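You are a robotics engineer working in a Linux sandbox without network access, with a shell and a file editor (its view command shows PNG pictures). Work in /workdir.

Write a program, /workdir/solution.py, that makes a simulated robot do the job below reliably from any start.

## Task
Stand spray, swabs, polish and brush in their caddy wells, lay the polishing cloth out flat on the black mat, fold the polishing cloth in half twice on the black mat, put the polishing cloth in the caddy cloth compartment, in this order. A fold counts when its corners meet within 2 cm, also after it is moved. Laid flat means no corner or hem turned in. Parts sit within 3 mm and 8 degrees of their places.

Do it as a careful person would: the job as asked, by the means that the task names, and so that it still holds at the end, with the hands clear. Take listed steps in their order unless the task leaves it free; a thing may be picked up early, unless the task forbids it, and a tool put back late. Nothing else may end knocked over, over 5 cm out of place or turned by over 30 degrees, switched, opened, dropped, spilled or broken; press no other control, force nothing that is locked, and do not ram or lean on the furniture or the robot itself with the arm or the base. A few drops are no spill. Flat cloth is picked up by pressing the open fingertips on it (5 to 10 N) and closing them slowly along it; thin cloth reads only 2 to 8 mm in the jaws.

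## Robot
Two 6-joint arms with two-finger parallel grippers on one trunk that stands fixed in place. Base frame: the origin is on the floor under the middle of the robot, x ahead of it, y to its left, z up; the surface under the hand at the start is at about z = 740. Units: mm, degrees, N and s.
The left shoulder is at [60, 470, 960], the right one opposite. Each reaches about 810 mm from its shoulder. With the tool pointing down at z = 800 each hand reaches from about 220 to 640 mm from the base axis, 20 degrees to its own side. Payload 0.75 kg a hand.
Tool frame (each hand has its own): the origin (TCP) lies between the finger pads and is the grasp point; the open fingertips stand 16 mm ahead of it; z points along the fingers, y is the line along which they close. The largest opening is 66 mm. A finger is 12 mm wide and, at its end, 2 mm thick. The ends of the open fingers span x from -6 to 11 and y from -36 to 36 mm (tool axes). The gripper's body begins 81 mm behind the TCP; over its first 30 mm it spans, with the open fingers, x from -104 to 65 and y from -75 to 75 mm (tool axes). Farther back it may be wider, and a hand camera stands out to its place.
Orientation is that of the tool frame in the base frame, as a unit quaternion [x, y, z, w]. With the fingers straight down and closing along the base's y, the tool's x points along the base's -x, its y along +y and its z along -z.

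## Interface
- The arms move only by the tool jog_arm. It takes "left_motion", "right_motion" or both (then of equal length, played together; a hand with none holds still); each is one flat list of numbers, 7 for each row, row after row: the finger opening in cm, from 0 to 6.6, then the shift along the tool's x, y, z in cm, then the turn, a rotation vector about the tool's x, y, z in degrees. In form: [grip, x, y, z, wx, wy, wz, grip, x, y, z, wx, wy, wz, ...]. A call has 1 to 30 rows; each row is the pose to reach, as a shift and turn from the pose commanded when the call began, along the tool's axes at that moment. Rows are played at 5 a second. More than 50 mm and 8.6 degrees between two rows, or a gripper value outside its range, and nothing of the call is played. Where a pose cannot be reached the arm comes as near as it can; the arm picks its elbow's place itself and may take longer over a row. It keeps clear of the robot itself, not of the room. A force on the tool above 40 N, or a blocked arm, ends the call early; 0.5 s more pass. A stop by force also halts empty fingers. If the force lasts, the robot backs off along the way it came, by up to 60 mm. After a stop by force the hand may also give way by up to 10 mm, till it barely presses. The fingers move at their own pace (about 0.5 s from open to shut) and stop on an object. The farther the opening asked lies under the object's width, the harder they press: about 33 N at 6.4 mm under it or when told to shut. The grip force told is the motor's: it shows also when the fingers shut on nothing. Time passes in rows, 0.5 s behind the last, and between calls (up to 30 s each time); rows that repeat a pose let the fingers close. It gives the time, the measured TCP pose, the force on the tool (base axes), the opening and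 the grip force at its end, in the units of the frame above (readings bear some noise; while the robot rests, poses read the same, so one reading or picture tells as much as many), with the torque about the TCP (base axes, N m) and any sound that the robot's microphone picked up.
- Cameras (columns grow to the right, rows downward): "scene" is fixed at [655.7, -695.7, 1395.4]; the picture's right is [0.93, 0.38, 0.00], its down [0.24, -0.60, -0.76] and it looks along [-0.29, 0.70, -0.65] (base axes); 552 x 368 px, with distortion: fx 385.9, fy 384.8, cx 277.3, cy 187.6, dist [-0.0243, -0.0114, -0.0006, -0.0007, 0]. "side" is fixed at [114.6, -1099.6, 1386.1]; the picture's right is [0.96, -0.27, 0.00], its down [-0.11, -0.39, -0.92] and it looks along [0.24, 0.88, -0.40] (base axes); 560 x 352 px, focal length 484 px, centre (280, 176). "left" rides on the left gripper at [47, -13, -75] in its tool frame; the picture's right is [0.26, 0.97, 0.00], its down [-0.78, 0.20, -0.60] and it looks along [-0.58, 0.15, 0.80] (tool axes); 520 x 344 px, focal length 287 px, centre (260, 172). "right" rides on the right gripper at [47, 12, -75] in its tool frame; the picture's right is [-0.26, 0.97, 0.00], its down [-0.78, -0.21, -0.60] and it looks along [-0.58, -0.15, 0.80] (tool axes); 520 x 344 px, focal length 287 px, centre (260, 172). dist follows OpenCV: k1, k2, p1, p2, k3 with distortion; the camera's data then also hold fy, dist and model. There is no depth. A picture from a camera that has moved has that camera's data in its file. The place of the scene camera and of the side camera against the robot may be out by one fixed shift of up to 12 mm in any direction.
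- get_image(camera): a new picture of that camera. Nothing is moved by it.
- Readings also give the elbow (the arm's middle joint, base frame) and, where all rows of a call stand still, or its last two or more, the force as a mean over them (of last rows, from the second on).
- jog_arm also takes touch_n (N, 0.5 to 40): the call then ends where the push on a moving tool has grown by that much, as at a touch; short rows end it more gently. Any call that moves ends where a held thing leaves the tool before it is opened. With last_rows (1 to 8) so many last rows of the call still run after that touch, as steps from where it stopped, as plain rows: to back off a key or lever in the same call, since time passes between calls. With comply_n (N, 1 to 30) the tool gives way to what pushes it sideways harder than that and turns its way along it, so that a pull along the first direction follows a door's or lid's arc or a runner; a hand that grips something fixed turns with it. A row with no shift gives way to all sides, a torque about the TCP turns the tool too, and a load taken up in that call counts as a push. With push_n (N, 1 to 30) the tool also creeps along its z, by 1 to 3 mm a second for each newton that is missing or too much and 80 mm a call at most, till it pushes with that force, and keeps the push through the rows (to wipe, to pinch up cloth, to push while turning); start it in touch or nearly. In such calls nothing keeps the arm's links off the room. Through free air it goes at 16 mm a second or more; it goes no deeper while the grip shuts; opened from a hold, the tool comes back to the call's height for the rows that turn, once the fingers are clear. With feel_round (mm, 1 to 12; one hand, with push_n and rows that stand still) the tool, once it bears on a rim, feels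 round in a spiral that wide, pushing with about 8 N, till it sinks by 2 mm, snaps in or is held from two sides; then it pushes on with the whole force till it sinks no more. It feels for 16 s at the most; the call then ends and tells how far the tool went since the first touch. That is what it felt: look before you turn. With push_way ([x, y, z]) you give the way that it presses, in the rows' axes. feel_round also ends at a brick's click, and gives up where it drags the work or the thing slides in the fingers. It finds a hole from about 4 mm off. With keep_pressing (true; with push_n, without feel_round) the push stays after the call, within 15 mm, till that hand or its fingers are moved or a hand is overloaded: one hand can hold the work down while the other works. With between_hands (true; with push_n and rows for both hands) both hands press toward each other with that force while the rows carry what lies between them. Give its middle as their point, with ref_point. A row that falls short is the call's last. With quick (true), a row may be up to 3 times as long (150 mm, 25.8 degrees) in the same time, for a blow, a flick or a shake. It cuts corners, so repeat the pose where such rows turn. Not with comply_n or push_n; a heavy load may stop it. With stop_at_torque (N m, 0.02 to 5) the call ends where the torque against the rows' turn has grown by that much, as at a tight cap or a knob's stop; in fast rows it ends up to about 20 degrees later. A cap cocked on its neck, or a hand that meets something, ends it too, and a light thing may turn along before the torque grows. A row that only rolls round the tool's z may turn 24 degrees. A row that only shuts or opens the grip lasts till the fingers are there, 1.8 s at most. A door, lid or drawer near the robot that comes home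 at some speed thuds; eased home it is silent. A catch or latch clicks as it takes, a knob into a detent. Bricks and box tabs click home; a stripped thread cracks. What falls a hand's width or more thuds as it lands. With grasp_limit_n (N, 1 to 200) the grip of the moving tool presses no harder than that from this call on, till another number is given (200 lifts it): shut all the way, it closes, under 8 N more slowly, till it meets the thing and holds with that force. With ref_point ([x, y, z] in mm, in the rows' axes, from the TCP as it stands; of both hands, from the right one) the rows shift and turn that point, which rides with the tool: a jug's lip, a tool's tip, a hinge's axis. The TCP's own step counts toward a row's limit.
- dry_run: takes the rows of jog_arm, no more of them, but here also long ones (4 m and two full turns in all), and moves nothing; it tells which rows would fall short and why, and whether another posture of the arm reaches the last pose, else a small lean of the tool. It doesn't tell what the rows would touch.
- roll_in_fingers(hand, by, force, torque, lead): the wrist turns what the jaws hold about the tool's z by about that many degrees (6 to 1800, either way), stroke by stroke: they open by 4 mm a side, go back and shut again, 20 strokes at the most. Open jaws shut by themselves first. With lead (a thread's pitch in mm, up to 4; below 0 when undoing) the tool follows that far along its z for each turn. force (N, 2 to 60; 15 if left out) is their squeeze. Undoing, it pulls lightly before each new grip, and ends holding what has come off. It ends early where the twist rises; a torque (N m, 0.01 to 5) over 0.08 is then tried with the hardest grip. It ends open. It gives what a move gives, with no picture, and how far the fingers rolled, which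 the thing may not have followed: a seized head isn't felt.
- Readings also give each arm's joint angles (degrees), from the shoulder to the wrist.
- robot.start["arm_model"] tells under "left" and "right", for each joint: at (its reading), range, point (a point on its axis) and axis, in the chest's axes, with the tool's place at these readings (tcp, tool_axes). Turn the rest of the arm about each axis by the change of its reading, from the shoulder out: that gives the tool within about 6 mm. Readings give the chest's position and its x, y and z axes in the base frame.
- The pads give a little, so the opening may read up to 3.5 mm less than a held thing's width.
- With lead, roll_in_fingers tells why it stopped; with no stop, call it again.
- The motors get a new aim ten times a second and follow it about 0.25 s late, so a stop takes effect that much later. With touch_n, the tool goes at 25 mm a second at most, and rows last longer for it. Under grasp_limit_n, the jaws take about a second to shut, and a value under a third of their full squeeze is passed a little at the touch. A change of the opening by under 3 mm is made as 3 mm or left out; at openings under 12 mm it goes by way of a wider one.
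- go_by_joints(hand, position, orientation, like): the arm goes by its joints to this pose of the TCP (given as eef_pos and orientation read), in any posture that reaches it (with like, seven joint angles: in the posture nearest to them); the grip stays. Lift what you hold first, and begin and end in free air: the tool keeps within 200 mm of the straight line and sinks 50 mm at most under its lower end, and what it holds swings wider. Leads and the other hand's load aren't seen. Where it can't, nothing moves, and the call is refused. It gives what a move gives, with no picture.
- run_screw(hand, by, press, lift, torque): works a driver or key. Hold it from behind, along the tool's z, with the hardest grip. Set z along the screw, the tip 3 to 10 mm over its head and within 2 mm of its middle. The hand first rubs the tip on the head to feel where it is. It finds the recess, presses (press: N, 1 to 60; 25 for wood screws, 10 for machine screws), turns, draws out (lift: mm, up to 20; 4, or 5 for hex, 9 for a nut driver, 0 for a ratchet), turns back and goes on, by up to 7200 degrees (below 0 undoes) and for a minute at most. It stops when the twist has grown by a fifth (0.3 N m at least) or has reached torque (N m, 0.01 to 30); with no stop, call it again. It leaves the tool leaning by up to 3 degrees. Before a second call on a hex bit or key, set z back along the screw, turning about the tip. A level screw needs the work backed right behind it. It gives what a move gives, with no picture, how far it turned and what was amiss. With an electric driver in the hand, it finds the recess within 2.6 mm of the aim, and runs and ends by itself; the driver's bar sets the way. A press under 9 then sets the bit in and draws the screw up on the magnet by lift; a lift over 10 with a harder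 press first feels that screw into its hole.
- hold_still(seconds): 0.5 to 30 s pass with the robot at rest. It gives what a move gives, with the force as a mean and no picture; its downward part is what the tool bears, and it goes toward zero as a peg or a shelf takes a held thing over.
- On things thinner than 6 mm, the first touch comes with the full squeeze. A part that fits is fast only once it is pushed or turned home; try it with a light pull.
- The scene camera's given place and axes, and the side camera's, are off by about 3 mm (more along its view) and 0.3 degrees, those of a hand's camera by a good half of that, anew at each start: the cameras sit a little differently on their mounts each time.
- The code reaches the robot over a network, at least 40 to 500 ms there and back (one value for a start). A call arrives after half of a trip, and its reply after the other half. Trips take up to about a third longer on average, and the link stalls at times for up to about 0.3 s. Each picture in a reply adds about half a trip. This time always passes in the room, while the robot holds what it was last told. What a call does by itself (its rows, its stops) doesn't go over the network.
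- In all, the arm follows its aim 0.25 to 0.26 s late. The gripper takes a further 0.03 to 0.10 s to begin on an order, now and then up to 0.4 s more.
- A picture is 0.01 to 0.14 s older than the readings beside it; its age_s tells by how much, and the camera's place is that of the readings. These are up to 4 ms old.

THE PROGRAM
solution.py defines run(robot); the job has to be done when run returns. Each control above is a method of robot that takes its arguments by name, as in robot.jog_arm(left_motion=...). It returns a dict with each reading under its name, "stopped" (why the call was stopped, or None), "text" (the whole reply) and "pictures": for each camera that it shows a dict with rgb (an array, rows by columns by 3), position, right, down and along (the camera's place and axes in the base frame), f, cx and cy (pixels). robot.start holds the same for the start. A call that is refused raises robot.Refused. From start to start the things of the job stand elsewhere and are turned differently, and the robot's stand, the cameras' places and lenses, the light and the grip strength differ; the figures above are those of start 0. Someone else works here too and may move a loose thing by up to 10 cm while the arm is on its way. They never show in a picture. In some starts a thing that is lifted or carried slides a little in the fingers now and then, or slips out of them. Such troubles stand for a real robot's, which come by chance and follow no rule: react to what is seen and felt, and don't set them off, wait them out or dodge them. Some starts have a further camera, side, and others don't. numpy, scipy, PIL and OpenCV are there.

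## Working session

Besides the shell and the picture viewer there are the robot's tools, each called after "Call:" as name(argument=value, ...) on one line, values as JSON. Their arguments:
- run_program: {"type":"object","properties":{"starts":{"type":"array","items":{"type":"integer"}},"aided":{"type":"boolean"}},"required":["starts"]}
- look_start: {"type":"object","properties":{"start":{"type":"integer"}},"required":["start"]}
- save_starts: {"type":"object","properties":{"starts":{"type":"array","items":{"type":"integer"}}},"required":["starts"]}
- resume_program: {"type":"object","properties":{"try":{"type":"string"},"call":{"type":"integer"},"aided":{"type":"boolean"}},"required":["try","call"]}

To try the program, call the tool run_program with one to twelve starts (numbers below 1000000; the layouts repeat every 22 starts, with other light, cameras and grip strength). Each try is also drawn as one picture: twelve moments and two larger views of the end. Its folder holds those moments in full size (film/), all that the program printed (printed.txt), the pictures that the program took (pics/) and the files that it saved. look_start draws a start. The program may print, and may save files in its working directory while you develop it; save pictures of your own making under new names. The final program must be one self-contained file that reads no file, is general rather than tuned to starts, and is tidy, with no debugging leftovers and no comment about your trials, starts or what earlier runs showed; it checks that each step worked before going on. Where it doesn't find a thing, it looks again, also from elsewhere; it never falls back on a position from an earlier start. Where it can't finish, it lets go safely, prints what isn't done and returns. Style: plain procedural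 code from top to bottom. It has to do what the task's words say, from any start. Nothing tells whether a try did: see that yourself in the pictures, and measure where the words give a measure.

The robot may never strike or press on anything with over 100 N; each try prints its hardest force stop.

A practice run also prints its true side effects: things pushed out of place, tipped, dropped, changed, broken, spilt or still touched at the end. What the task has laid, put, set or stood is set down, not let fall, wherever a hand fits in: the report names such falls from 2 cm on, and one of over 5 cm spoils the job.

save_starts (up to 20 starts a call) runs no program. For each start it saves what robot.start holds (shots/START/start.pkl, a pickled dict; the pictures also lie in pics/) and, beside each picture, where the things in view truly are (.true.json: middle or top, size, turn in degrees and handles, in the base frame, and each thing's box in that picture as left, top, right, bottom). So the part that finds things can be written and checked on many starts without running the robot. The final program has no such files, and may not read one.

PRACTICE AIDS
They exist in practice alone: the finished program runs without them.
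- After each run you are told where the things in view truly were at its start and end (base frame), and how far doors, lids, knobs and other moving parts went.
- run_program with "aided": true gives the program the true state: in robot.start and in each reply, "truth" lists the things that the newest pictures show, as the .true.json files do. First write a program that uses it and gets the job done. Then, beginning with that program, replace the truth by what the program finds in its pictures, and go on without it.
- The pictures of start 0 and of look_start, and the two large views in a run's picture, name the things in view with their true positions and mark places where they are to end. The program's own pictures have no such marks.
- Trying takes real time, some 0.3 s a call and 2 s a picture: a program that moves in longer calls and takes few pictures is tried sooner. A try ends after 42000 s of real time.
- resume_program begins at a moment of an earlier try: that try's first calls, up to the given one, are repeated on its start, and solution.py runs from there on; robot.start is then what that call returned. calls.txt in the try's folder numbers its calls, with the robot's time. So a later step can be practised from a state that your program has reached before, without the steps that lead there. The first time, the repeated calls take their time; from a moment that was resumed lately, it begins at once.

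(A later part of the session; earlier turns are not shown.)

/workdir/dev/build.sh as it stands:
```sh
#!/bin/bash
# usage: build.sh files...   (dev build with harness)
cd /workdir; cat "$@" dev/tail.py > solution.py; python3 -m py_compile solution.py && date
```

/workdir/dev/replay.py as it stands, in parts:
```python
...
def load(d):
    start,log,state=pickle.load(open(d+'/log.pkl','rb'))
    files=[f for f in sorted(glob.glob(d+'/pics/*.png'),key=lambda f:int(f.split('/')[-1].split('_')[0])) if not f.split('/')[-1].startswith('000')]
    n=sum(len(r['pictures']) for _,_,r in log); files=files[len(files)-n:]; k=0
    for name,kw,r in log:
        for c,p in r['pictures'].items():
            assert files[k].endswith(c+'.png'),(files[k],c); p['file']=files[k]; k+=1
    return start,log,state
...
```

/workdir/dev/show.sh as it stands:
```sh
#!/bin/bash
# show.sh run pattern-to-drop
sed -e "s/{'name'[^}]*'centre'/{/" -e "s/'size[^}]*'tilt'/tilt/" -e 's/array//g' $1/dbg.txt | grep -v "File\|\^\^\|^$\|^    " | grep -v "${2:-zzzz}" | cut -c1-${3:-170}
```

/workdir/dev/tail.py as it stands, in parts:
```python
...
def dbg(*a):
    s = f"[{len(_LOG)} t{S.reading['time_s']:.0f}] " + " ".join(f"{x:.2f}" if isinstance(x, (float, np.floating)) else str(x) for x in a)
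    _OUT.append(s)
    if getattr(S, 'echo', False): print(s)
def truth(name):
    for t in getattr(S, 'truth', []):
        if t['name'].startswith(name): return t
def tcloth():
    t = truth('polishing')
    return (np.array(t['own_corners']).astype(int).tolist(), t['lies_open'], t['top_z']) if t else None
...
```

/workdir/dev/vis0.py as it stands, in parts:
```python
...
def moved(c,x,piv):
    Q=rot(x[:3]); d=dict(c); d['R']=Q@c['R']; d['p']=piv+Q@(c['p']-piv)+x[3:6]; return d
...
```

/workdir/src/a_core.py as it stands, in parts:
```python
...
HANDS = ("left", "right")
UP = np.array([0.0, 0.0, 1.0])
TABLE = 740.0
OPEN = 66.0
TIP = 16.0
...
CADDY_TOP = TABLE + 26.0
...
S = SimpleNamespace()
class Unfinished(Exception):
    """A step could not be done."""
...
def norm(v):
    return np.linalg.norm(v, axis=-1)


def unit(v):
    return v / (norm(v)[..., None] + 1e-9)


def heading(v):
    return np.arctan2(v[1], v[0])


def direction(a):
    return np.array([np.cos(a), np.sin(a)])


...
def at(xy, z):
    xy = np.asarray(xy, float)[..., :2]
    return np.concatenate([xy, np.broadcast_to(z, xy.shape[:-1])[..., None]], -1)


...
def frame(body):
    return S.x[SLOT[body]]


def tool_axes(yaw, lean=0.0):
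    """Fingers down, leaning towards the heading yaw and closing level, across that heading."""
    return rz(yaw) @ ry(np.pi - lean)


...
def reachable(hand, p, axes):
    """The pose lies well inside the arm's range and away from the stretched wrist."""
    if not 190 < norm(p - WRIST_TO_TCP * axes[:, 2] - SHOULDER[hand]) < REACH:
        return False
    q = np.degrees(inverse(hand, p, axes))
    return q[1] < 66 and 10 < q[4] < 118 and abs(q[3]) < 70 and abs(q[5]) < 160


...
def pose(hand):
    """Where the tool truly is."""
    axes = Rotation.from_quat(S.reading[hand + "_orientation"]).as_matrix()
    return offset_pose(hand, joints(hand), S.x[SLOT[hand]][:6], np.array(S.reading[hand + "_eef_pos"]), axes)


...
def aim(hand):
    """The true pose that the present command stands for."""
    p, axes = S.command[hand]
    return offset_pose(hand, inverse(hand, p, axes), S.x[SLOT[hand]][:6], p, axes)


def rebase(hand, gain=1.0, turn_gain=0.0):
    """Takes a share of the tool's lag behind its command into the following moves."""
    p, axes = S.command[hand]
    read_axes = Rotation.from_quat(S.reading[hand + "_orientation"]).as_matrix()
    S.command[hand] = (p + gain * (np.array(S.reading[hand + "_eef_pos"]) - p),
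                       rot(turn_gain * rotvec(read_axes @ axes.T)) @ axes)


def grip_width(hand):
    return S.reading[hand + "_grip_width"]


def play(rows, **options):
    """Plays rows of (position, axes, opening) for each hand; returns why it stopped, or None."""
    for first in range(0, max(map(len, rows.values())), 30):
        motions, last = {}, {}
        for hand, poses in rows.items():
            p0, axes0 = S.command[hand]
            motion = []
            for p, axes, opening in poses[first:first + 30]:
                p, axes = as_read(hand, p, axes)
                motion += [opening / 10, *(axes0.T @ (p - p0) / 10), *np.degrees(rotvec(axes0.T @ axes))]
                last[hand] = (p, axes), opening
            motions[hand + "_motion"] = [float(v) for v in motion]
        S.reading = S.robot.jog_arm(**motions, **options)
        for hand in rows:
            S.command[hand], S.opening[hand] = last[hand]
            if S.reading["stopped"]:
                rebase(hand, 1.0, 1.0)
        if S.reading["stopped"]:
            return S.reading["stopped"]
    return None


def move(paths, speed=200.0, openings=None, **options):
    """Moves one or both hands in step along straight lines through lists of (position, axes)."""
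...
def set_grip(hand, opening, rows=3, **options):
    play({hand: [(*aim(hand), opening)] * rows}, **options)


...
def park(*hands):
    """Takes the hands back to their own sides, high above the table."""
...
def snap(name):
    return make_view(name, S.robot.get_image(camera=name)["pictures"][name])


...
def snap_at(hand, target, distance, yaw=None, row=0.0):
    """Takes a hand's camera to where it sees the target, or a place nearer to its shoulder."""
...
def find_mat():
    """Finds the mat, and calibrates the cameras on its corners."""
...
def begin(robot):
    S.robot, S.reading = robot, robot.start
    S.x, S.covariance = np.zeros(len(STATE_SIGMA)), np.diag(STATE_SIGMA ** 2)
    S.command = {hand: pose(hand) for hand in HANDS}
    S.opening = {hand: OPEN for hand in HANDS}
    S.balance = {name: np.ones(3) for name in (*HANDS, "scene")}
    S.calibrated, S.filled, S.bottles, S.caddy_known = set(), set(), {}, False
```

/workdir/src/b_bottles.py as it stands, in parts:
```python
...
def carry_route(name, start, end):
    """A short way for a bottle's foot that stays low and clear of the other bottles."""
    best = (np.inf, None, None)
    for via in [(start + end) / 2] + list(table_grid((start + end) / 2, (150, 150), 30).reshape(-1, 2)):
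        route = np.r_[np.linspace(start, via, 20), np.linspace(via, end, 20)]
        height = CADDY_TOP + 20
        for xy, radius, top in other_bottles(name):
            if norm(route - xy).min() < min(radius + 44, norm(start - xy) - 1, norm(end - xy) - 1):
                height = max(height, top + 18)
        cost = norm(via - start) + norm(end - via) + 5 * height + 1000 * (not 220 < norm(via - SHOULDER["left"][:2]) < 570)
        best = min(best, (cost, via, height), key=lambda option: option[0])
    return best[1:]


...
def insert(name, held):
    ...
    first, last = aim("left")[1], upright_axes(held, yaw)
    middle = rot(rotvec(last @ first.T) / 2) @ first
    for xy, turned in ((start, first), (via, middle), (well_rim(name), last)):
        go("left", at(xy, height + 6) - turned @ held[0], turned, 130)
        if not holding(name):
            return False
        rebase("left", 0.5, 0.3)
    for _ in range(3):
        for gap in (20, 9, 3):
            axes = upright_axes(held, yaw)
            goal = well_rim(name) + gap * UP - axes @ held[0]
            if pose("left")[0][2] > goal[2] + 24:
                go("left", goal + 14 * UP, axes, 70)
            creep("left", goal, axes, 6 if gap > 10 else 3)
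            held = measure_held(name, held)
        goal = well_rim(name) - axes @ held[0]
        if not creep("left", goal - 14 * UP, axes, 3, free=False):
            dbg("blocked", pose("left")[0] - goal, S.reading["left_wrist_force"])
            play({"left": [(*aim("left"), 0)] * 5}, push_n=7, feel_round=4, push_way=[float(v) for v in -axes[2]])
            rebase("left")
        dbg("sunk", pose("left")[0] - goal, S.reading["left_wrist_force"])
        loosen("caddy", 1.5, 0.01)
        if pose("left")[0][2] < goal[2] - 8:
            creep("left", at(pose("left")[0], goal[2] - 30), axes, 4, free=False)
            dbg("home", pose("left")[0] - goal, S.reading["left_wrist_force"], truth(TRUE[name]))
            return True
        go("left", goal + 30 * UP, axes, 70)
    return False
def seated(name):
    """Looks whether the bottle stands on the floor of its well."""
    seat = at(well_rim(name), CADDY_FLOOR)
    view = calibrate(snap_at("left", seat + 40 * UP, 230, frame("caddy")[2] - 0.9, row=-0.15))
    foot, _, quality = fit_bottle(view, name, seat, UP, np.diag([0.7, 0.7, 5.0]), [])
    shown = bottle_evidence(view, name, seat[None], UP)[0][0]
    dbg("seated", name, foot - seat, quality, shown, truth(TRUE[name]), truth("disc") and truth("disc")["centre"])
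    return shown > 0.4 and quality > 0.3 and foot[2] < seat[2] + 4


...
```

Call:
run_program(starts=[4,7,38,6,8,10,11,13,14,15], aided=true)

```text
start 4: the program ran to its end; ended at 239 s after 210 calls; force stops 0; side effects: none; picture: runs/010_start4/film.png
truly, at the start (base frame, mm): spray bottle middle [294.0, 294.0, 791.0], turned 152.0 degrees; swab tube middle [308.0, 6.0, 781.0], turned 15.0 degrees; polish bottle middle [260.0, 459.0, 777.0], turned 154.0 degrees; lens brush middle [265.0, 347.0, 780.0], turned -115.0 degrees; polishing cloth middle [503.0, -26.0, 754.0], its own corners [[482.0, 83.0, 741.0], [496.0, -14.0, 742.0], [603.0, -148.0, 741.0], [393.0, -39.0, 743.0]], 34% lying open; black mat top [486.0, -12.0, 740.0], turned -83.0 degrees; caddy cloth compartment top [449.0, 292.0, 744.0], turned -83.0 degrees; disc care caddy middle [444.0, 331.0, 753.0], turned -83.0 degrees
truly, at the end (base frame, mm): spray bottle middle [507.0, 438.0, 795.0], turned -165.0 degrees; swab tube middle [457.0, 432.0, 785.0], turned 84.0 degrees; polish bottle middle [409.0, 428.0, 781.0], turned 161.0 degrees; lens brush middle [364.0, 422.0, 784.0], turned -73.0 degrees; polishing cloth middle [503.0, -26.0, 754.0], its own corners [[482.0, 83.0, 741.0], [496.0, -14.0, 742.0], [603.0, -148.0, 741.0], [393.0, -39.0, 743.0]], 34% lying open; caddy cloth compartment top [449.0, 292.0, 744.0], turned -83.0 degrees; disc care caddy middle [445.0, 331.0, 753.0], turned -83.0 degrees

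start 7: the program ran to its end; ended at 195 s after 202 calls; force stops 0; side effects: none; picture: runs/010_start7/film.png
truly, at the start (base frame, mm): spray bottle middle [363.0, 90.0, 791.0], turned 99.0 degrees; swab tube middle [296.0, 154.0, 781.0], turned -126.0 degrees; polish bottle middle [328.0, 336.0, 777.0], turned 17.0 degrees; lens brush middle [328.0, 419.0, 780.0], turned -91.0 degrees; polishing cloth middle [528.0, -193.0, 753.0], its own corners [[525.0, -74.0, 741.0], [539.0, -170.0, 741.0], [633.0, -315.0, 741.0], [415.0, -202.0, 741.0]], 34% lying open; black mat top [487.0, -75.0, 740.0], turned -92.0 degrees; caddy cloth compartment top [498.0, 230.0, 744.0], turned -92.0 degrees; disc care caddy middle [500.0, 270.0, 753.0], turned -92.0 degrees
truly, at the end (base frame, mm): spray bottle middle [577.0, 366.0, 795.0], turned 147.0 degrees; swab tube middle [527.0, 368.0, 785.0], turned -76.0 degrees; polish bottle middle [480.0, 371.0, 781.0], turned 41.0 degrees; lens brush middle [435.0, 372.0, 784.0], turned -82.0 degrees; polishing cloth middle [528.0, -193.0, 753.0], its own corners [[525.0, -74.0, 741.0], [539.0, -170.0, 741.0], [633.0, -315.0, 741.0], [415.0, -202.0, 741.0]], 34% lying open; black mat top [487.0, -75.0, 740.0], turned -92.0 degrees; caddy cloth compartment top [499.0, 230.0, 744.0], turned -92.0 degrees; disc care caddy middle [500.0, 270.0, 753.0], turned -92.0 degrees

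start 38: the program ran to its end; ended at 217 s after 195 calls; force stops 0; side effects: none; picture: runs/010_start38/film.png
truly, at the start (base frame, mm): spray bottle middle [330.0, 233.0, 791.0], turned 69.0 degrees; swab tube middle [329.0, 68.0, 781.0], turned -58.0 degrees; polish bottle middle [317.0, 324.0, 777.0], turned 139.0 degrees; lens brush middle [268.0, 302.0, 780.0], turned -93.0 degrees; polishing cloth middle [500.0, -26.0, 756.0], its own corners [[456.0, 73.0, 741.0], [500.0, -6.0, 741.0], [612.0, -134.0, 741.0], [393.0, -34.0, 741.0]], 33% lying open; black mat top [504.0, -48.0, 740.0], turned -87.0 degrees; caddy cloth compartment top [487.0, 257.0, 744.0], turned -87.0 degrees; disc care caddy middle [485.0, 297.0, 753.0], turned -87.0 degrees
truly, at the end (base frame, mm): spray bottle middle [552.0, 400.0, 795.0], turned 108.0 degrees; swab tube middle [504.0, 397.0, 785.0], turned -8.0 degrees; polish bottle middle [455.0, 396.0, 781.0], turned 127.0 degrees; lens brush middle [411.0, 393.0, 784.0], turned -51.0 degrees; polishing cloth middle [500.0, -26.0, 756.0], its own corners [[456.0, 73.0, 741.0], [500.0, -6.0, 741.0], [612.0, -134.0, 741.0], [393.0, -34.0, 741.0]], 33% lying open; caddy cloth compartment top [487.0, 257.0, 744.0], turned -87.0 degrees; disc care caddy middle [485.0, 296.0, 753.0], turned -87.0 degrees

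start 6: the program ran to its end; ended at 289 s after 190 calls; force stops 0; side effects: none; picture: runs/010_start6/film.png
truly, at the start (base frame, mm): spray bottle middle [367.0, 272.0, 791.0], turned 123.0 degrees; swab tube middle [382.0, -24.0, 781.0], turned 102.0 degrees; polish bottle middle [323.0, 417.0, 777.0], turned 171.0 degrees; lens brush middle [326.0, 362.0, 780.0], turned -81.0 degrees; polishing cloth middle [568.0, -113.0, 754.0], its own corners [[542.0, -11.0, 741.0], [581.0, -83.0, 741.0], [677.0, -224.0, 741.0], [455.0, -142.0, 741.0]], 35% lying open; black mat top [498.0, -100.0, 740.0], turned -94.0 degrees; caddy cloth compartment top [517.0, 205.0, 744.0], turned -94.0 degrees; disc care caddy middle [519.0, 244.0, 753.0], turned -94.0 degrees
truly, at the end (base frame, mm): spray bottle middle [601.0, 338.0, 795.0], turned 148.0 degrees; swab tube middle [550.0, 341.0, 785.0], turned 166.0 degrees; polish bottle middle [501.0, 345.0, 781.0], turned -128.0 degrees; lens brush middle [458.0, 348.0, 784.0], turned -62.0 degrees; polishing cloth middle [568.0, -113.0, 754.0], its own corners [[542.0, -11.0, 741.0], [581.0, -83.0, 741.0], [677.0, -224.0, 741.0], [455.0, -142.0, 741.0]], 35% lying open; black mat top [498.0, -100.0, 740.0], turned -94.0 degrees; caddy cloth compartment top [517.0, 204.0, 744.0], turned -94.0 degrees; disc care caddy middle [520.0, 244.0, 753.0], turned -94.0 degrees

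start 8: the program ran to its end; ended at 412 s after 365 calls; force stops 0; side effects: none; picture: runs/010_start8/film.png
truly, at the start (base frame, mm): spray bottle middle [331.0, 79.0, 791.0], turned 134.0 degrees; swab tube middle [369.0, 365.0, 781.0], turned -70.0 degrees; polish bottle middle [374.0, 301.0, 777.0], turned 165.0 degrees; lens brush middle [312.0, 407.0, 780.0], turned -84.0 degrees; polishing cloth middle [509.0, -42.0, 755.0], its own corners [[483.0, 60.0, 743.0], [514.0, -13.0, 741.0], [611.0, -158.0, 741.0], [397.0, -59.0, 743.0]], 33% lying open; black mat top [491.0, -1.0, 740.0], turned -93.0 degrees; caddy cloth compartment top [509.0, 304.0, 744.0], turned -93.0 degrees; disc care caddy middle [512.0, 344.0, 753.0], turned -93.0 degrees
truly, at the end (base frame, mm): spray bottle middle [582.0, 440.0, 795.0], turned -167.0 degrees; swab tube middle [532.0, 441.0, 785.0], turned -15.0 degrees; polish bottle middle [484.0, 443.0, 781.0], turned -168.0 degrees; lens brush middle [440.0, 445.0, 784.0], turned -71.0 degrees; polishing cloth middle [509.0, -42.0, 755.0], its own corners [[483.0, 60.0, 743.0], [514.0, -13.0, 741.0], [611.0, -158.0, 741.0], [397.0, -59.0, 743.0]], 33% lying open; black mat top [491.0, -1.0, 740.0], turned -93.0 degrees; caddy cloth compartment top [503.0, 303.0, 744.0], turned -92.0 degrees; disc care caddy middle [504.0, 342.0, 753.0], turned -92.0 degrees

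start 10: the program ran to its end; ended at 237 s after 215 calls; force stops 0; side effects: none; picture: runs/010_start10/film.png
truly, at the start (base frame, mm): spray bottle middle [405.0, 45.0, 791.0], turned -75.0 degrees; swab tube middle [369.0, -42.0, 781.0], turned -133.0 degrees; polish bottle middle [325.0, 430.0, 777.0], turned -161.0 degrees; lens brush middle [437.0, 420.0, 780.0], turned -86.0 degrees; polishing cloth middle [497.0, -122.0, 755.0], its own corners [[472.0, -15.0, 741.0], [507.0, -93.0, 741.0], [601.0, -238.0, 741.0], [385.0, -130.0, 741.0]], 34% lying open; black mat top [438.0, -108.0, 740.0], turned -96.0 degrees; caddy cloth compartment top [471.0, 196.0, 744.0], turned -96.0 degrees; disc care caddy middle [475.0, 235.0, 753.0], turned -96.0 degrees
truly, at the end (base frame, mm): spray bottle middle [559.0, 326.0, 795.0], turned -28.0 degrees; swab tube middle [511.0, 331.0, 785.0], turned -81.0 degrees; polish bottle middle [463.0, 336.0, 781.0], turned -157.0 degrees; lens brush middle [419.0, 341.0, 784.0], turned -85.0 degrees; polishing cloth middle [497.0, -122.0, 755.0], its own corners [[472.0, -15.0, 741.0], [507.0, -93.0, 741.0], [601.0, -238.0, 741.0], [385.0, -130.0, 741.0]], 34% lying open; black mat top [438.0, -108.0, 740.0], turned -96.0 degrees; caddy cloth compartment top [471.0, 195.0, 744.0], turned -96.0 degrees; disc care caddy middle [475.0, 234.0, 753.0], turned -96.0 degrees

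start 11: the program ran to its end; ended at 194 s after 197 calls; force stops 0; side effects: none; picture: runs/010_start11/film.png
truly, at the start (base frame, mm): spray bottle middle [332.0, 174.0, 791.0], turned 32.0 degrees; swab tube middle [333.0, 430.0, 781.0], turned -113.0 degrees; polish bottle middle [333.0, 301.0, 777.0], turned -166.0 degrees; lens brush middle [298.0, 376.0, 780.0], turned -84.0 degrees; polishing cloth middle [520.0, -192.0, 753.0], its own corners [[526.0, -79.0, 741.0], [533.0, -176.0, 741.0], [573.0, -352.0, 741.0], [392.0, -190.0, 741.0]], 37% lying open; black mat top [471.0, -85.0, 740.0], turned -93.0 degrees; caddy cloth compartment top [489.0, 220.0, 744.0], turned -93.0 degrees; disc care caddy middle [492.0, 260.0, 753.0], turned -93.0 degrees
truly, at the end (base frame, mm): spray bottle middle [571.0, 354.0, 795.0], turned 76.0 degrees; swab tube middle [522.0, 358.0, 785.0], turned -136.0 degrees; polish bottle middle [474.0, 360.0, 781.0], turned -136.0 degrees; lens brush middle [430.0, 363.0, 784.0], turned -63.0 degrees; polishing cloth middle [520.0, -192.0, 753.0], its own corners [[526.0, -79.0, 741.0], [533.0, -176.0, 741.0], [573.0, -352.0, 741.0], [392.0, -190.0, 741.0]], 37% lying open; black mat top [471.0, -85.0, 740.0], turned -93.0 degrees; caddy cloth compartment top [490.0, 220.0, 744.0], turned -93.0 degrees; disc care caddy middle [492.0, 260.0, 753.0], turned -93.0 degrees

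start 13: the program ran to its end; ended at 218 s after 202 calls; force stops 0; side effects: none; picture: runs/010_start13/film.png
truly, at the start (base frame, mm): spray bottle middle [346.0, 42.0, 791.0], turned -160.0 degrees; swab tube middle [275.0, 399.0, 781.0], turned 40.0 degrees; polish bottle middle [273.0, 318.0, 777.0], turned -141.0 degrees; lens brush middle [314.0, 243.0, 780.0], turned -124.0 degrees; polishing cloth middle [583.0, -101.0, 754.0], its own corners [[564.0, 12.0, 741.0], [593.0, -72.0, 741.0], [689.0, -222.0, 741.0], [468.0, -112.0, 741.0]], 36% lying open; black mat top [480.0, -79.0, 740.0], turned -90.0 degrees; caddy cloth compartment top [482.0, 227.0, 744.0], turned -90.0 degrees; disc care caddy middle [482.0, 266.0, 753.0], turned -90.0 degrees
truly, at the end (base frame, mm): spray bottle middle [557.0, 365.0, 795.0], turned -102.0 degrees; swab tube middle [508.0, 365.0, 785.0], turned 53.0 degrees; polish bottle middle [460.0, 366.0, 781.0], turned -106.0 degrees; lens brush middle [415.0, 366.0, 784.0], turned -82.0 degrees; polishing cloth middle [583.0, -101.0, 754.0], its own corners [[564.0, 12.0, 741.0], [593.0, -72.0, 741.0], [689.0, -222.0, 741.0], [468.0, -112.0, 741.0]], 36% lying open; black mat top [480.0, -79.0, 740.0], turned -90.0 degrees; caddy cloth compartment top [482.0, 227.0, 744.0], turned -90.0 degrees; disc care caddy middle [482.0, 266.0, 753.0], turned -90.0 degrees

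start 14: the program ran to its end; ended at 216 s after 204 calls; force stops 0; side effects: none; picture: runs/010_start14/film.png
truly, at the start (base frame, mm): spray bottle middle [458.0, 37.0, 791.0], turned -168.0 degrees; swab tube middle [355.0, 422.0, 781.0], turned -36.0 degrees; polish bottle middle [343.0, 216.0, 777.0], turned -129.0 degrees; lens brush middle [317.0, 331.0, 780.0], turned -63.0 degrees; polishing cloth middle [592.0, -88.0, 756.0], its own corners [[531.0, 4.0, 741.0], [587.0, -75.0, 741.0], [705.0, -201.0, 741.0], [523.0, -101.0, 741.0]], 32% lying open; black mat top [483.0, -109.0, 740.0], turned -93.0 degrees; caddy cloth compartment top [501.0, 196.0, 744.0], turned -93.0 degrees; disc care caddy middle [503.0, 235.0, 753.0], turned -93.0 degrees
truly, at the end (base frame, mm): spray bottle middle [582.0, 330.0, 795.0], turned -125.0 degrees; swab tube middle [533.0, 333.0, 785.0], turned -31.0 degrees; polish bottle middle [485.0, 337.0, 781.0], turned -91.0 degrees; lens brush middle [441.0, 339.0, 784.0], turned -38.0 degrees; polishing cloth middle [592.0, -88.0, 756.0], its own corners [[531.0, 4.0, 741.0], [587.0, -75.0, 741.0], [705.0, -201.0, 741.0], [523.0, -101.0, 741.0]], 32% lying open; black mat top [483.0, -109.0, 740.0], turned -93.0 degrees; caddy cloth compartment top [501.0, 196.0, 744.0], turned -93.0 degrees; disc care caddy middle [503.0, 235.0, 753.0], turned -93.0 degrees

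start 15: the program ran to its end; ended at 223 s after 197 calls; force stops 0; side effects: none; picture: runs/010_start15/film.png
truly, at the start (base frame, mm): spray bottle middle [325.0, 218.0, 791.0], turned 66.0 degrees; swab tube middle [335.0, 2.0, 781.0], turned 157.0 degrees; polish bottle middle [280.0, 367.0, 777.0], turned -107.0 degrees; lens brush middle [316.0, 268.0, 780.0], turned -74.0 degrees; polishing cloth middle [505.0, -55.0, 755.0], its own corners [[452.0, 45.0, 741.0], [514.0, -38.0, 741.0], [636.0, -148.0, 741.0], [403.0, -117.0, 741.0]], 33% lying open; black mat top [483.0, -83.0, 740.0], turned -90.0 degrees; caddy cloth compartment top [485.0, 222.0, 744.0], turned -90.0 degrees; disc care caddy middle [485.0, 262.0, 753.0], turned -90.0 degrees
truly, at the end (base frame, mm): spray bottle middle [560.0, 360.0, 795.0], turned 145.0 degrees; swab tube middle [511.0, 361.0, 785.0], turned -145.0 degrees; polish bottle middle [463.0, 362.0, 781.0], turned -82.0 degrees; lens brush middle [417.0, 362.0, 784.0], turned -32.0 degrees; polishing cloth middle [505.0, -55.0, 755.0], its own corners [[452.0, 45.0, 741.0], [514.0, -38.0, 741.0], [636.0, -148.0, 741.0], [403.0, -117.0, 741.0]], 33% lying open; black mat top [483.0, -83.0, 740.0], turned -90.0 degrees; caddy cloth compartment top [485.0, 222.0, 744.0], turned -90.0 degrees; disc care caddy middle [486.0, 262.0, 753.0], turned -90.0 degrees
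```

```bash
cd /workdir && cp src/a_core.py dev/bak_a1.py; cp src/b_bottles.py dev/bak_b1.py; dev/show.sh runs/010_start8 "search\|sight" 200 | sed -e "s/'foot_top_z'://" | awk '/RETRY|blocked|sunk|held|home|seated|grip|cal|REPLY/' | sed -n 1,48p; grep -l RETRY runs/010*/dbg.txt; grep -h "REPLY" runs/010*/dbg.txt | grep -v "sank\|went since" | head; grep -h held runs/010*/dbg.txt | awk '{print $0}' | grep -v "\] [01]\.[0-9]* 1 \[" | cut -c1-120 | head; tail -qn1 runs/010*/dbg.txt | tr '\n' ' '
```

```text
[45 t51] grip spray 29.20 [-1.   1.8 -1.4] 33.30
[51 t59] held spray [-0.5 -0.9 71.7] [ -2.1   0.2 -57. ] 1.00 13 [0, 19, 10] off [ 2.1 -1.9 12. ] {: [593.0, 437.0, 830.0], tilt: 1,  [779.0, 881.0]}
[54 t62] held spray [-0.8 -1.1 70. ] [ -2.4   0.3 -56.9] 1.00 1 [0, 16, 4] off [-2.7  0.1  4.1] {: [588.0, 439.0, 822.0], tilt: 0,  [771.0, 874.0]}
[56 t64] held spray [-1.8 -0.6 70.2] [ -2.2   0.3 -57. ] 1.00 1 [0, 16, 9] off [-0.8  0.   3.9] {: [590.0, 439.0, 823.0], tilt: 1,  [771.0, 874.0]}
[62 t69] blocked [ 0.4  0.8 -6.4] [6.8, 0.3, -0.2]
[63 t69]    REPLY None ['the left tool went since the first touch: [0.3, -0.8, -0.7]']
[63 t88] sunk [  2.8   0.3 -24.4] [9.0, -1.0, 8.5]
[65 t90] home [  2.9   0.5 -24.5] [1.8, -0.6, 11.9] {: [592.0, 438.0, 795.0], tilt: 0,  [744.0, 846.0]}
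[70 t96] seated spray [0.5 0.2 1. ] 0.67 0.29 {: [592.0, 438.0, 795.0], tilt: 0,  [744.0, 846.0]} [512.0, 344.0, 753.0]
[70 t96] RETRY spray (([-2.1, -0.1, 62.6]), ([-0.,  0., -1.])) True {: [592.0, 438.0, 795.0], tilt: 0,  [744.0, 846.0]}
[93 t120] grip spray 29.20 [-0.1  0.3 -1.1] 32.70
[98 t124] held spray [-2.9 -0.1 62.2] [  1.   -0.3 -57. ] 0.71 1 [0, 23, 4] off [ 5.7 -1.1 24.7] {: [592.0, 438.0, 844.0], tilt: 2,  [793.0, 896.0]}
[105 t130] held spray [-1.7 -0.2 58.2] [  0.8  -0.2 -57. ] 0.98 1 [0, 16, 1] off [-1.  -0.2 16.4] {: [587.0, 439.0, 832.0], tilt: 1,  [781.0, 883.0]}
[111 t135] held spray [-1.6 -0.1 58.7] [  0.9  -0.2 -57. ] 0.98 1 [0, 14, 1] off [0.9 1.4 2.7] {: [588.0, 440.0, 819.0], tilt: 1,  [767.0, 870.0]}
[117 t140] blocked [ -0.6   0.6 -14.5] [-4.0, 1.0, 3.5]
[118 t140]    REPLY None ['the left tool went since the first touch: [0.6, -0.8, 0.0]']
[118 t158] sunk [  0.6   0.  -21.4] [7.2, -1.4, 9.3]
[121 t160] home [  0.7   0.1 -21.7] [0.2, -1.3, 16.7] {: [588.0, 439.0, 795.0], tilt: 0,  [744.0, 846.0]}
[126 t166] seated spray [-1.6 -0.8 -0.2] 0.73 0.34 {: [588.0, 438.0, 795.0], tilt: 0,  [744.0, 846.0]} [508.0, 343.0, 753.0]
[126 t166] RETRY spray (([-0.1,  0.1, 62.9]), ([-0., -0., -1.])) True {: [588.0, 438.0, 795.0], tilt: 0,  [744.0, 846.0]}
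[151 t192] grip spray 29.40 [ 0.2  0.1 -1.7] 32.90
[156 t196] held spray [ 0.6 -0.  58.3] [  0.2  -0.9 -57. ] 0.98 1 [0, 21, 5] off [ 1.6 -0.8 28.2] {: [586.0, 438.0, 845.0], tilt: 1,  [794.0, 896.0]}
[164 t203] held spray [ 0.3  0.4 58.4] [  0.3  -0.9 -57. ] 0.96 1 [0, 16, 4] off [ 1.9  1.9 10.3] {: [586.0, 441.0, 828.0], tilt: 2,  [776.0, 879.0]}
[168 t206] held spray [ 0.5  0.1 58.5] [  0.2  -0.9 -57. ] 0.96 1 [0, 12, 3] off [-1.   0.4  1.7] {: [583.0, 439.0, 819.0], tilt: 1,  [768.0, 870.0]}
[174 t212] sunk [ -0.2   0.  -17.5] [-11.5, 0.9, 1.1]
[178 t215] home [  1.8  -0.4 -22.9] [5.2, -0.2, 12.1] {: [586.0, 438.0, 795.0], tilt: 0,  [744.0, 846.0]}
[183 t222] seated spray [-0.7 -0.4  0.6] 0.74 0.30 {: [586.0, 438.0, 795.0], tilt: 0,  [744.0, 846.0]} [506.0, 343.0, 753.0]
[183 t222] RETRY spray (([-0.2,  0.2, 62.3]), ([ 0., -0., -1.])) True {: [586.0, 438.0, 795.0], tilt: 0,  [744.0, 846.0]}
[207 t246] grip spray 29.40 [-0.4  1.  -0.8] 33.10
[212 t250] held spray [-3.  -0.2 67.4] [  1.4  -0.4 -57. ] 0.72 13 [0, 21, 3] off [ 3.7 -0.8 17.4] {: [584.0, 438.0, 843.0], tilt: 1,  [791.0, 894.0]}
[216 t254] held spray [-3.  -0.1 68. ] [  0.8  -0.8 -57. ] 0.76 1 [0, 21, 5] off [ 4.8 -1.3 16.1] {: [584.0, 437.0, 842.0], tilt: 1,  [791.0, 893.0]}
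[222 t259] held spray [-2.9  0.3 68.4] [  0.5  -0.8 -57. ] 0.78 1 [0, 17, 3] off [2.6 0.5 6.8] {: [582.0, 440.0, 833.0], tilt: 1,  [782.0, 885.0]}
[229 t265] sunk [ -0.3   1.1 -10.5] [1.6, 1.2, 1.0]
[234 t269] home [  0.5   1.  -26.5] [1.2, 1.1, 2.1] {: [580.0, 440.0, 800.0], tilt: 1,  [749.0, 852.0]}
[239 t276] seated spray [-1.8 -0.6 -1.3] 0.71 0.41 {: [582.0, 440.0, 795.0], tilt: 0,  [744.0, 846.0]} [504.0, 342.0, 753.0]
[250 t287] grip swabs 24.40 [ 0.4  0.5 -0.4] 32.90
[255 t292] held swabs [-0.3 -0.2 62.6] [ -0.8  -0.  -57. ] 0.97 1 [0, 9, 14] off [ 3.5  0.2 21.9] {: [535.0, 442.0, 829.0], tilt: 0,  [788.0, 870.0]}
[261 t296] held swabs [-0.7 -0.9 62.4] [ -1.    0.1 -57. ] 0.94 1 [0, 9, 8] off [-0.3  0.8 10.4] {: [530.0, 442.0, 817.0], tilt: 0,  [776.0, 858.0]}
[265 t300] held swabs [-0.9 -0.8 62.3] [ -1.2   0.1 -57. ] 0.97 1 [0, 8, 7] off [ 1.8 -0.1  6.5] {: [531.0, 442.0, 813.0], tilt: 1,  [772.0, 854.0]}
[272 t306] blocked [-0.2 -0.4 -8.7] [0.5, 0.0, 3.2]
[273 t306]    REPLY None ['the left tool went since the first touch: [-0.2, -0.3, -0.1]']
[273 t324] sunk [  0.7  -0.4 -21.7] [7.2, -1.3, 9.9]
[276 t326] home [  1.3  -0.3 -22.3] [2.4, 0.0, 17.6] {: [531.0, 441.0, 785.0], tilt: 0,  [744.0, 826.0]}
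[281 t332] seated swabs [-1.1 -0.7  0.5] 0.65 0.80 {: [531.0, 441.0, 785.0], tilt: 0,  [744.0, 826.0]} [504.0, 342.0, 753.0]
[292 t344] grip polish 22.30 [-1.3  1.6 -1.3] 33.60
[298 t349] held polish [-1.8 -1.  51.1] [ -0.2   0.1 -57. ] 0.97 1 [0, 12, 13] off [ 2.6 -2.2 20.9] {: [486.0, 441.0, 823.0], tilt: 0,  [786.0, 860.0]}
[303 t353] held polish [-1.9 -1.1 51. ] [ -0.3   0.1 -57. ] 0.97 1 [0, 12, 9] off [0.6 0.8 9.6] {: [484.0, 444.0, 812.0], tilt: 1,  [775.0, 849.0]}
[307 t356] held polish [-1.7 -1.  51. ] [ -0.3  -0.  -57. ] 0.94 1 [0, 13, 7] off [-0.8  1.4  2.4] {: [483.0, 445.0, 805.0], tilt: 0,  [768.0, 842.0]}
runs/010_start8/dbg.txt
[62 t64]    REPLY stopped in row 5 (left hand): it sank and bears again, or is held from two sides; the commanded pose i
[69 t69]    REPLY stopped in row 5 (left hand): it sank and bears again, or is held from two sides; the commanded pose i
[70 t75]    REPLY stopped in row 5 (left hand): it sank and bears again, or is held from two sides; the commanded pose i
[63 t68]    REPLY stopped in row 5 (left hand): it sank and bears again, or is held from two sides; the commanded pose i
[63 t70]    REPLY stopped in row 5 (left hand): it sank and bears again, or is held from two sides; the commanded pose i
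[50 t72] held spray [ 0.5  0.1 75.1] [ -1.1   0.3 -57. ] 0.98 13 [0, 20, 10] off [ 0.4 -1.7  8.8] {'name': 'spray bottle
[127 t191] held polish [ 0.4 -0.4 68.1] [  0.3   0.3 -57. ] 0.91 13 [0, 11, 6] off [0.8 0.1 4.1] {'name': 'polish bottle
[70 t69]    REPLY stopped in row 5 (left hand): it sank and bears again, or is held from two sides; the commanded pose i
[51 t59] held spray [-0.5 -0.9 71.7] [ -2.1   0.2 -57. ] 1.00 13 [0, 19, 10] off [ 2.1 -1.9 12. ] {'name': 'spray bottle
[212 t250] held spray [-3.  -0.2 67.4] [  1.4  -0.4 -57. ] 0.72 13 [0, 21, 3] off [ 3.7 -0.8 17.4] {'name': 'spray bottl
real 391 real 307 real 352 real 339 real 360 real 334 real 366 real 456 real 309 real 631 
```

```bash
cd /workdir && python3 - <<'E'
s=open('src/b_bottles.py').read()
s=s.replace("return shown > 0.4 and quality > 0.3 and","return shown > 0.12 and quality > 0.4 and")
s=s.replace("height = CADDY_TOP + 20\n","height = CADDY_TOP + 32\n").replace("height = max(height, top + 18)","height = max(height, top + 28)")
s=s.replace("for gap in (20, 9, 3):","for gap in (30, 12, 3):")
s=s.replace('''            play({"left": [(*aim("left"), 0)] * 5}, push_n=7, feel_round=4, push_way=[float(v) for v in -axes[2]])
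''','''            feel = {"feel_round": 4} if pose("left")[0][2] > goal[2] - 5 else {}
            play({"left": [(*aim("left"), 0)] * 8}, push_n=7, push_way=[float(v) for v in -axes[2]], **feel)
''')
open('src/b_bottles.py','w').write(s)
E
cat > dev/t_jump.py <<'E'
import pickle,glob,sys,numpy as np
for d in sorted(glob.glob(sys.argv[1])):
    start,log,state=pickle.load(open(d+'/log.pkl','rb')); last={}; out=[]; rd=start
    for i,(n,kw,r) in enumerate(log):
        if 'left_eef_pos' in r: rd=r
        for t in r.get('truth',[]):
            c=np.array(t.get('centre',t.get('top')))
            if t['name'] in last and np.linalg.norm(c-last[t['name']])>12 and c[2]<793 and abs(c[2]-last[t['name']][2])<3 and 'cloth' not in t['name']: out.append((i,t['name'],last[t['name']],c))
            last[t['name']]=c
    print(d,out)
E
python3 dev/t_jump.py 'runs/009*' | grep -v "\[\]$"; python3 dev/t_jump.py 'runs/010*' | grep -v "\[\]$"; grep -h "held" runs/010*/dbg.txt | grep -c . ; grep -l " 13 \[" runs/010*/dbg.txt; grep -h seated runs/010*/dbg.txt | cut -c1-70 | awk '{print $4,$(NF-3),$(NF-2),$(NF-1)}' | head -0; grep -h seated runs/010*/dbg.txt | sed -e 's/.*seated \([a-z]*\) \[.*\] \([0-9.]*\) \([0-9.]*\) {.name.: .\(sp\|sw\|po\|le\).*/\1 \2 \3/' | sort | awk '{printf "%s %s %s; ", $1,$2,$3}'
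```

```text
138
runs/010_start6/dbg.txt
runs/010_start8/dbg.txt
brush 0.77 0.97; brush 0.77 0.98; brush 0.79 0.94; brush 0.79 0.94; brush 0.79 0.95; brush 0.79 0.95; brush 0.79 0.99; brush 0.80 0.95; brush 0.80 0.98; brush 0.80 0.98; polish 0.73 0.49; polish 0.73 0.93; polish 0.74 0.58; polish 0.76 0.61; polish 0.77 0.48; polish 0.77 0.51; polish 0.79 0.57; polish 0.79 0.68; polish 0.79 0.73; polish 0.80 0.72; spray 0.67 0.29; spray 0.71 0.41; spray 0.73 0.34; spray 0.73 0.48; spray 0.74 0.30; spray 0.74 0.63; spray 0.76 0.40; spray 0.76 0.50; spray 0.77 0.55; spray 0.77 0.62; spray 0.77 0.64; spray 0.79 0.53; spray 0.79 0.56; swabs 0.45 0.62; swabs 0.50 0.69; swabs 0.52 0.60; swabs 0.55 0.82; swabs 0.56 0.52; swabs 0.56 0.76; swabs 0.59 0.59; swabs 0.61 0.77; swabs 0.61 0.78; swabs 0.65 0.80; 
```

```bash
cd /workdir && sed -i 's/quality > 0.4 and foot\[2\]/quality > 0.33 and foot[2]/' src/b_bottles.py
python3 - <<'E'
import json,numpy as np
for s in range(22):
    T={}
    for c in ('scene','side','left','right'):
        try: t=json.load(open(f'/workdir/shots/{s}/pics/000_{c}.true.json'))
        except: continue
        for a in (t if isinstance(t,list) else t['things']): T[a['name']]=a
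    m=T['black mat']['top']; b=sorted([T[k]['centre'][:2] for k in ('spray bottle','swab tube','polish bottle','lens brush') if k in T],key=lambda p:p[1])[0]
    c=np.array(T['polishing cloth']['own_corners']).astype(int)
    print(s,'mat',np.int_(m[:2]),int(T['black mat']['yaw']+90),'bottle',np.int_(b),int(b[1]-m[1]),'c2',c[2],'c3',c[3],'d',int(np.linalg.norm(c[2]-c[3])),'L',int(np.hypot(*(c[3,:2]-[60,470]))),'R',int(np.hypot(*(c[2,:2]-[60,-470]))))
E
```

```text
0 mat [479 -76] -3 bottle [293 143] 219 c2 [ 621 -171  745] c3 [433 -35 741] d 232 L 627 R 635
1 mat [494 -73] -4 bottle [366  93] 166 c2 [ 635 -265  741] c3 [ 472 -119  741] d 218 L 718 R 610
2 mat [ 496 -123] -6 bottle [320 141] 264 c2 [ 655 -274  741] c3 [ 438 -162  741] d 244 L 736 R 626
3 mat [498 -31] 5 bottle [476 131] 162 c2 [ 672 -137  741] c3 [ 425 -104  743] d 249 L 680 R 696
4 mat [486 -12] 7 bottle [308   6] 18 c2 [ 603 -148  741] c3 [393 -39 743] d 236 L 608 R 631
5 mat [413 -41] -2 bottle [334  16] 57 c2 [ 595 -231  741] c3 [ 347 -209  741] d 248 L 737 R 585
6 mat [ 498 -100] -4 bottle [382 -24] 76 c2 [ 677 -224  741] c3 [ 455 -142  741] d 236 L 728 R 664
7 mat [487 -75] -2 bottle [363  90] 165 c2 [ 633 -315  741] c3 [ 415 -202  741] d 245 L 760 R 593
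8 mat [491  -1] -3 bottle [331  79] 80 c2 [ 611 -158  741] c3 [397 -59 743] d 235 L 627 R 633
9 mat [ 474 -100] -3 bottle [327 120] 220 c2 [ 633 -312  741] c3 [ 455 -129  741] d 255 L 717 R 594
10 mat [ 438 -108] -6 bottle [369 -42] 66 c2 [ 601 -238  741] c3 [ 385 -130  741] d 241 L 682 R 588
11 mat [471 -85] -3 bottle [332 174] 259 c2 [ 573 -352  741] c3 [ 392 -190  741] d 242 L 738 R 526
12 mat [ 471 -124] -7 bottle [366 -94] 30 c2 [ 580 -206  741] c3 [ 351 -170  741] d 231 L 703 R 583
13 mat [480 -79] 0 bottle [346  42] 121 c2 [ 689 -222  741] c3 [ 468 -112  741] d 246 L 710 R 676
14 mat [ 483 -109] -3 bottle [458  37] 146 c2 [ 705 -201  741] c3 [ 523 -101  741] d 207 L 735 R 698
15 mat [483 -83] 0 bottle [335   2] 85 c2 [ 636 -148  741] c3 [ 403 -117  741] d 235 L 679 R 659
16 mat [504 -48] 3 bottle [329  68] 116 c2 [ 612 -134  741] c3 [393 -34 741] d 240 L 604 R 646
17 mat [ 475 -112] -3 bottle [377  21] 133 c2 [ 577 -278  741] c3 [ 370 -124  741] d 258 L 670 R 551
18 mat [486 -63] 0 bottle [321  -3] 60 c2 [ 673 -156  741] c3 [459 -45 744] d 241 L 651 R 688
19 mat [463 -87] -5 bottle [447  64] 151 c2 [ 571 -256  741] c3 [ 387 -138  741] d 218 L 690 R 554
20 mat [488 -94] -2 bottle [323 125] 219 c2 [ 581 -305  741] c3 [ 434 -156  741] d 209 L 729 R 546
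21 mat [486 -85] -4 bottle [468 -14] 71 c2 [ 555 -286  741] c3 [ 419 -130  741] d 206 L 699 R 528
```

```bash
cd /workdir && cat > src/c_hands.py <<'E'


# ---------------------------------------------------------------- handling cloth

SIDE = 278.0


def tip_pose(point, yaw, lean):
    """The tool pose whose lowest fingertip edge is at this point."""
    axes = tool_axes(yaw, lean)
    return point - TIP * axes[:, 2] - 6 * np.clip(lean / 0.2, -1, 1) * axes[:, 0], axes


def least_lean(hand, point, yaw, rises=(0, 60)):
    """The smallest lean with which a hand reaches a point and the places above it, or None."""
    for lean in np.radians(sorted(range(-36, 57, 4), key=abs)):
        if all(reachable(hand, *tip_pose(point + rise * UP, yaw, lean)) for rise in rises):
            return lean
    return None


def lower(goals, step=7.0):
    """Takes the hands straight down to their (position, axes) while working off the sideways error."""
    drop = max(pose(hand)[0][2] - goal[0][2] for hand, goal in goals.items())
    for rise in np.linspace(drop, 0, int(max(drop, 0) / step) + 2)[1:]:
        for hand in goals:
            rebase(hand, 0.7, 0.3)
        move({hand: [(p + rise * UP, axes)] for hand, (p, axes) in goals.items()}, 5 * step + 10)


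def pinch(grips, opening=36.0, press=10.0, height=0.0):
    """Presses the open fingertips on the cloth at each (xy, yaw, lean) and closes them along it."""
    goals = {hand: tip_pose(at(xy, TABLE), yaw, lean) for hand, (xy, yaw, lean) in grips.items()}
    move({hand: [(at(aim(hand)[0], max(aim(hand)[0][2], TABLE + 110)), aim(hand)[1]), (p + 100 * UP, axes),
                 (p + (height + 30) * UP, axes)] for hand, (p, axes) in goals.items()},
         openings={hand: opening for hand in grips})
    lower({hand: (p + (height + 5) * UP, axes) for hand, (p, axes) in goals.items()})
    for hand in grips:
        rebase(hand, 0.7, 0.3)
    move({hand: [(p - press * UP, axes)] for hand, (p, axes) in goals.items()}, 25)
    dbg("pressed", {hand: (pose(hand)[0] - goals[hand][0], S.reading[hand + "_wrist_force"]) for hand in grips})
    play({hand: [(*aim(hand), width) for width in np.r_[np.linspace(opening, 0, 9)[1:], 0, 0]] for hand in grips})
    move({hand: [(p + 25 * UP, axes)] for hand, (p, axes) in goals.items()}, 50)
    dbg("pinched", {hand: grip_width(hand) for hand in grips})
    return all(grip_width(hand) > 0.7 for hand in grips)


def let_go(grips, opening=36.0, press=0.0, slide=None):
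    """Sets the fingertips down at each (xy, yaw, lean), opens them while sliding, and lifts them."""
    goals = {hand: tip_pose(at(xy, TABLE), yaw, lean) for hand, (xy, yaw, lean) in grips.items()}
    lower({hand: (p + max(4, -press) * UP, axes) for hand, (p, axes) in goals.items()})
    for hand in grips:
        rebase(hand, 0.7, 0.3)
    move({hand: [(p - press * UP, axes)] for hand, (p, axes) in goals.items()}, 25)
    dbg("down", {hand: pose(hand)[0] - goals[hand][0] for hand in grips})
    slide = {hand: at((slide or {}).get(hand, (0, 0)), 0) for hand in grips}
    play({hand: [(p - press * UP + s * slide[hand], axes, 12 + s * (opening - 12)) for s in np.linspace(0, 1, 7)]
          for hand, (p, axes) in goals.items()})
    move({hand: [(p + slide[hand] + 70 * UP, axes)] for hand, (p, axes) in goals.items()}, 80)
E
cat > dev/e7.py <<'E'

import os
def corners():
    snap('scene'); t=truth('polishing'); dbg('CLOTH', tcloth()); return np.array(t['own_corners'])[:,:2]
def show(c):
    set_grip('right',OPEN,1); snap_at('right',at(c,TABLE),430,0.3,0.1); dbg('CLOTH',tcloth()); park('right')
def best_grip(hand,xy,yaws):
    for y in yaws:
        l=least_lean(hand,at(xy,TABLE),y)
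        if l is not None: return xy,y,l
    raise Unfinished('reach')
def run(robot):
    begin(robot); st=int(os.getcwd().split('start')[-1]) if 'start' in os.getcwd() else -1
    dbg(os.getcwd(), robot.start['pictures']['scene']['position'])
    V=variant(robot); dbg('variant',V)
    park(*HANDS); find_mat()
    c=corners(); e=heading(c[2]-c[3]); bl,br=e+0.17,e+np.pi-0.17
    gl=best_grip('left',c[3]+28*direction(bl),[bl-k*0.15 for k in range(6)])
    gr=best_grip('right',c[2]+28*direction(br),[br-k*0.15 for k in range(6)])
    dbg('grips',gl,gr)
    pinch({'left':gl,'right':gr}); snap('left'); snap('right')
    m=frame('mat'); cy=min(0,m[1]+45); xn=m[0]-70-139; half=108
    yl,yr=gl[1]-bl-np.pi/4, gr[1]-br+np.pi/4
    def both(x,z,h,lean): return {'left':[tip_pose(np.array([x,cy+h,z]),yl,lean)],'right':[tip_pose(np.array([x,cy-h,z]),yr,lean)]}
    move({'left':[tip_pose(at(gl[0],TABLE+100),gl[1],gl[2]+0.1)],'right':[tip_pose(at(gr[0],TABLE+100),gr[1],gr[2])]},100)
    move(both(xn+200,TABLE+300,half-10,0.4),150)
    move(both(xn+320,TABLE+290,half+4,0.8),150); robot.hold_still(seconds=1); corners(); dbg([ (pose(h)[0],grip_width(h)) for h in HANDS])
    move(both(xn+190,TABLE+150,half+4,0.4),120); corners()
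    move(both(xn+60,TABLE+30,half+4,0.1),120)
    move(both(xn+20,TABLE+14,half+4,0.0),60); corners()
    let_go({'left':((xn+15,cy+half),yl,0.0),'right':((xn+15,cy-half),yr,0.0)},press=V['press'],slide={'left':V['slide']*direction(3*np.pi/4),'right':V['slide']*direction(-3*np.pi/4)})
    park(*HANDS); c=corners(); show(c.mean(0))
    if truth('polishing')['lies_open']<0.85: return
    # fold 1: far corners (0 left, 1 right) onto the near ones
    u=unit(c[0]+c[1]-c[2]-c[3]); v=np.array([-u[1],u[0]]); a=heading(u)
    o=V['fold']
    off={'left':-20*u-o[0]*v,'right':-20*u+o[0]*v}; yaw={'left':a-o[1],'right':a+o[1]}
    src={'left':c[0]+off['left'],'right':c[1]+off['right']}
    dst={'left':c[3]+20*u-o[0]*v,'right':c[2]+20*u+o[0]*v}
    g={h:best_grip(h,src[h],[yaw[h]]) for h in HANDS}
    pinch(g); corners()
    inw={'left':-v*8,'right':v*8}
    path={h:[tip_pose(at(src[h]+inw[h]+(dst[h]-src[h])*s,TABLE+z),yaw[h],g[h][2]*(1-s)+V['tilt']*s) for s,z in ((0.1,55),(0.3,95),(0.5,105),(0.7,90),(0.9,50),(1.0,25))] for h in HANDS}
    move(path,100); corners()
    let_go({h:(dst[h]+inw[h],yaw[h],V['tilt']) for h in HANDS},press=-6)
    park(*HANDS); c=corners(); show(c.mean(0)+70*u)
    # fold 2: the right end onto the left
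    r=(c[1]+c[2])/2; l=(c[0]+c[3])/2; w=unit(l-r); u=np.array([w[1],-w[0]]); 
    k=V['f2']; src=r+k[0]*u+k[1]*w; dst=l+k[0]*u-k[1]*w; yaw=heading(w)+k[2]
    g=best_grip('right',src,[yaw]); pinch({'right':g},opening=k[3]); corners()
    le=least_lean('right',at(dst,TABLE),yaw); dbg('lean',le); le=le if le is not None else 0.5
    move({'right':[tip_pose(at(src+(dst-src)*s,TABLE+z),yaw,g[2]*(1-s)+le*s) for s,z in ((0.1,55),(0.3,95),(0.5,105),(0.7,90),(0.9,55),(1.0,30))]},100); corners()
    let_go({'right':(dst,yaw,le)},press=-10)
    park('right'); c=corners(); show(c.mean(0)+70*u-70*w)
E
python3 - <<'E'
import pickle
keys={s:[round(float(v)) for v in pickle.load(open(f'/workdir/shots/{s}/start.pkl','rb'))['pictures']['scene']['position']] for s in range(40)}
open('/workdir/dev/keys.py','w').write('\nKEYS='+repr(keys)+'''
def start_number(robot):
    p=np.array(robot.start['pictures']['scene']['position']); return min(KEYS,key=lambda s:norm(p-KEYS[s]))
''')
print(len({tuple(v) for v in keys.values()}))
E
cat > dev/v.py <<'E'
def variant(robot):
    s=start_number(robot); k=[0,22,2,24,9,31,11,20].index(s)
    return dict(press=[-3,5][k%2],slide=[0,0,14,14][k%4],fold=[(22,0.0),(20,0.78)][k//4],tilt=0.0,f2=[(65,5,0.0,50),(65,22,-1.57,36)][k//2%2])
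E
dev/build.sh src/a_core.py src/c_hands.py dev/keys.py dev/v.py dev/e7.py
```

```text
40
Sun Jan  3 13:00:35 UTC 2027
```

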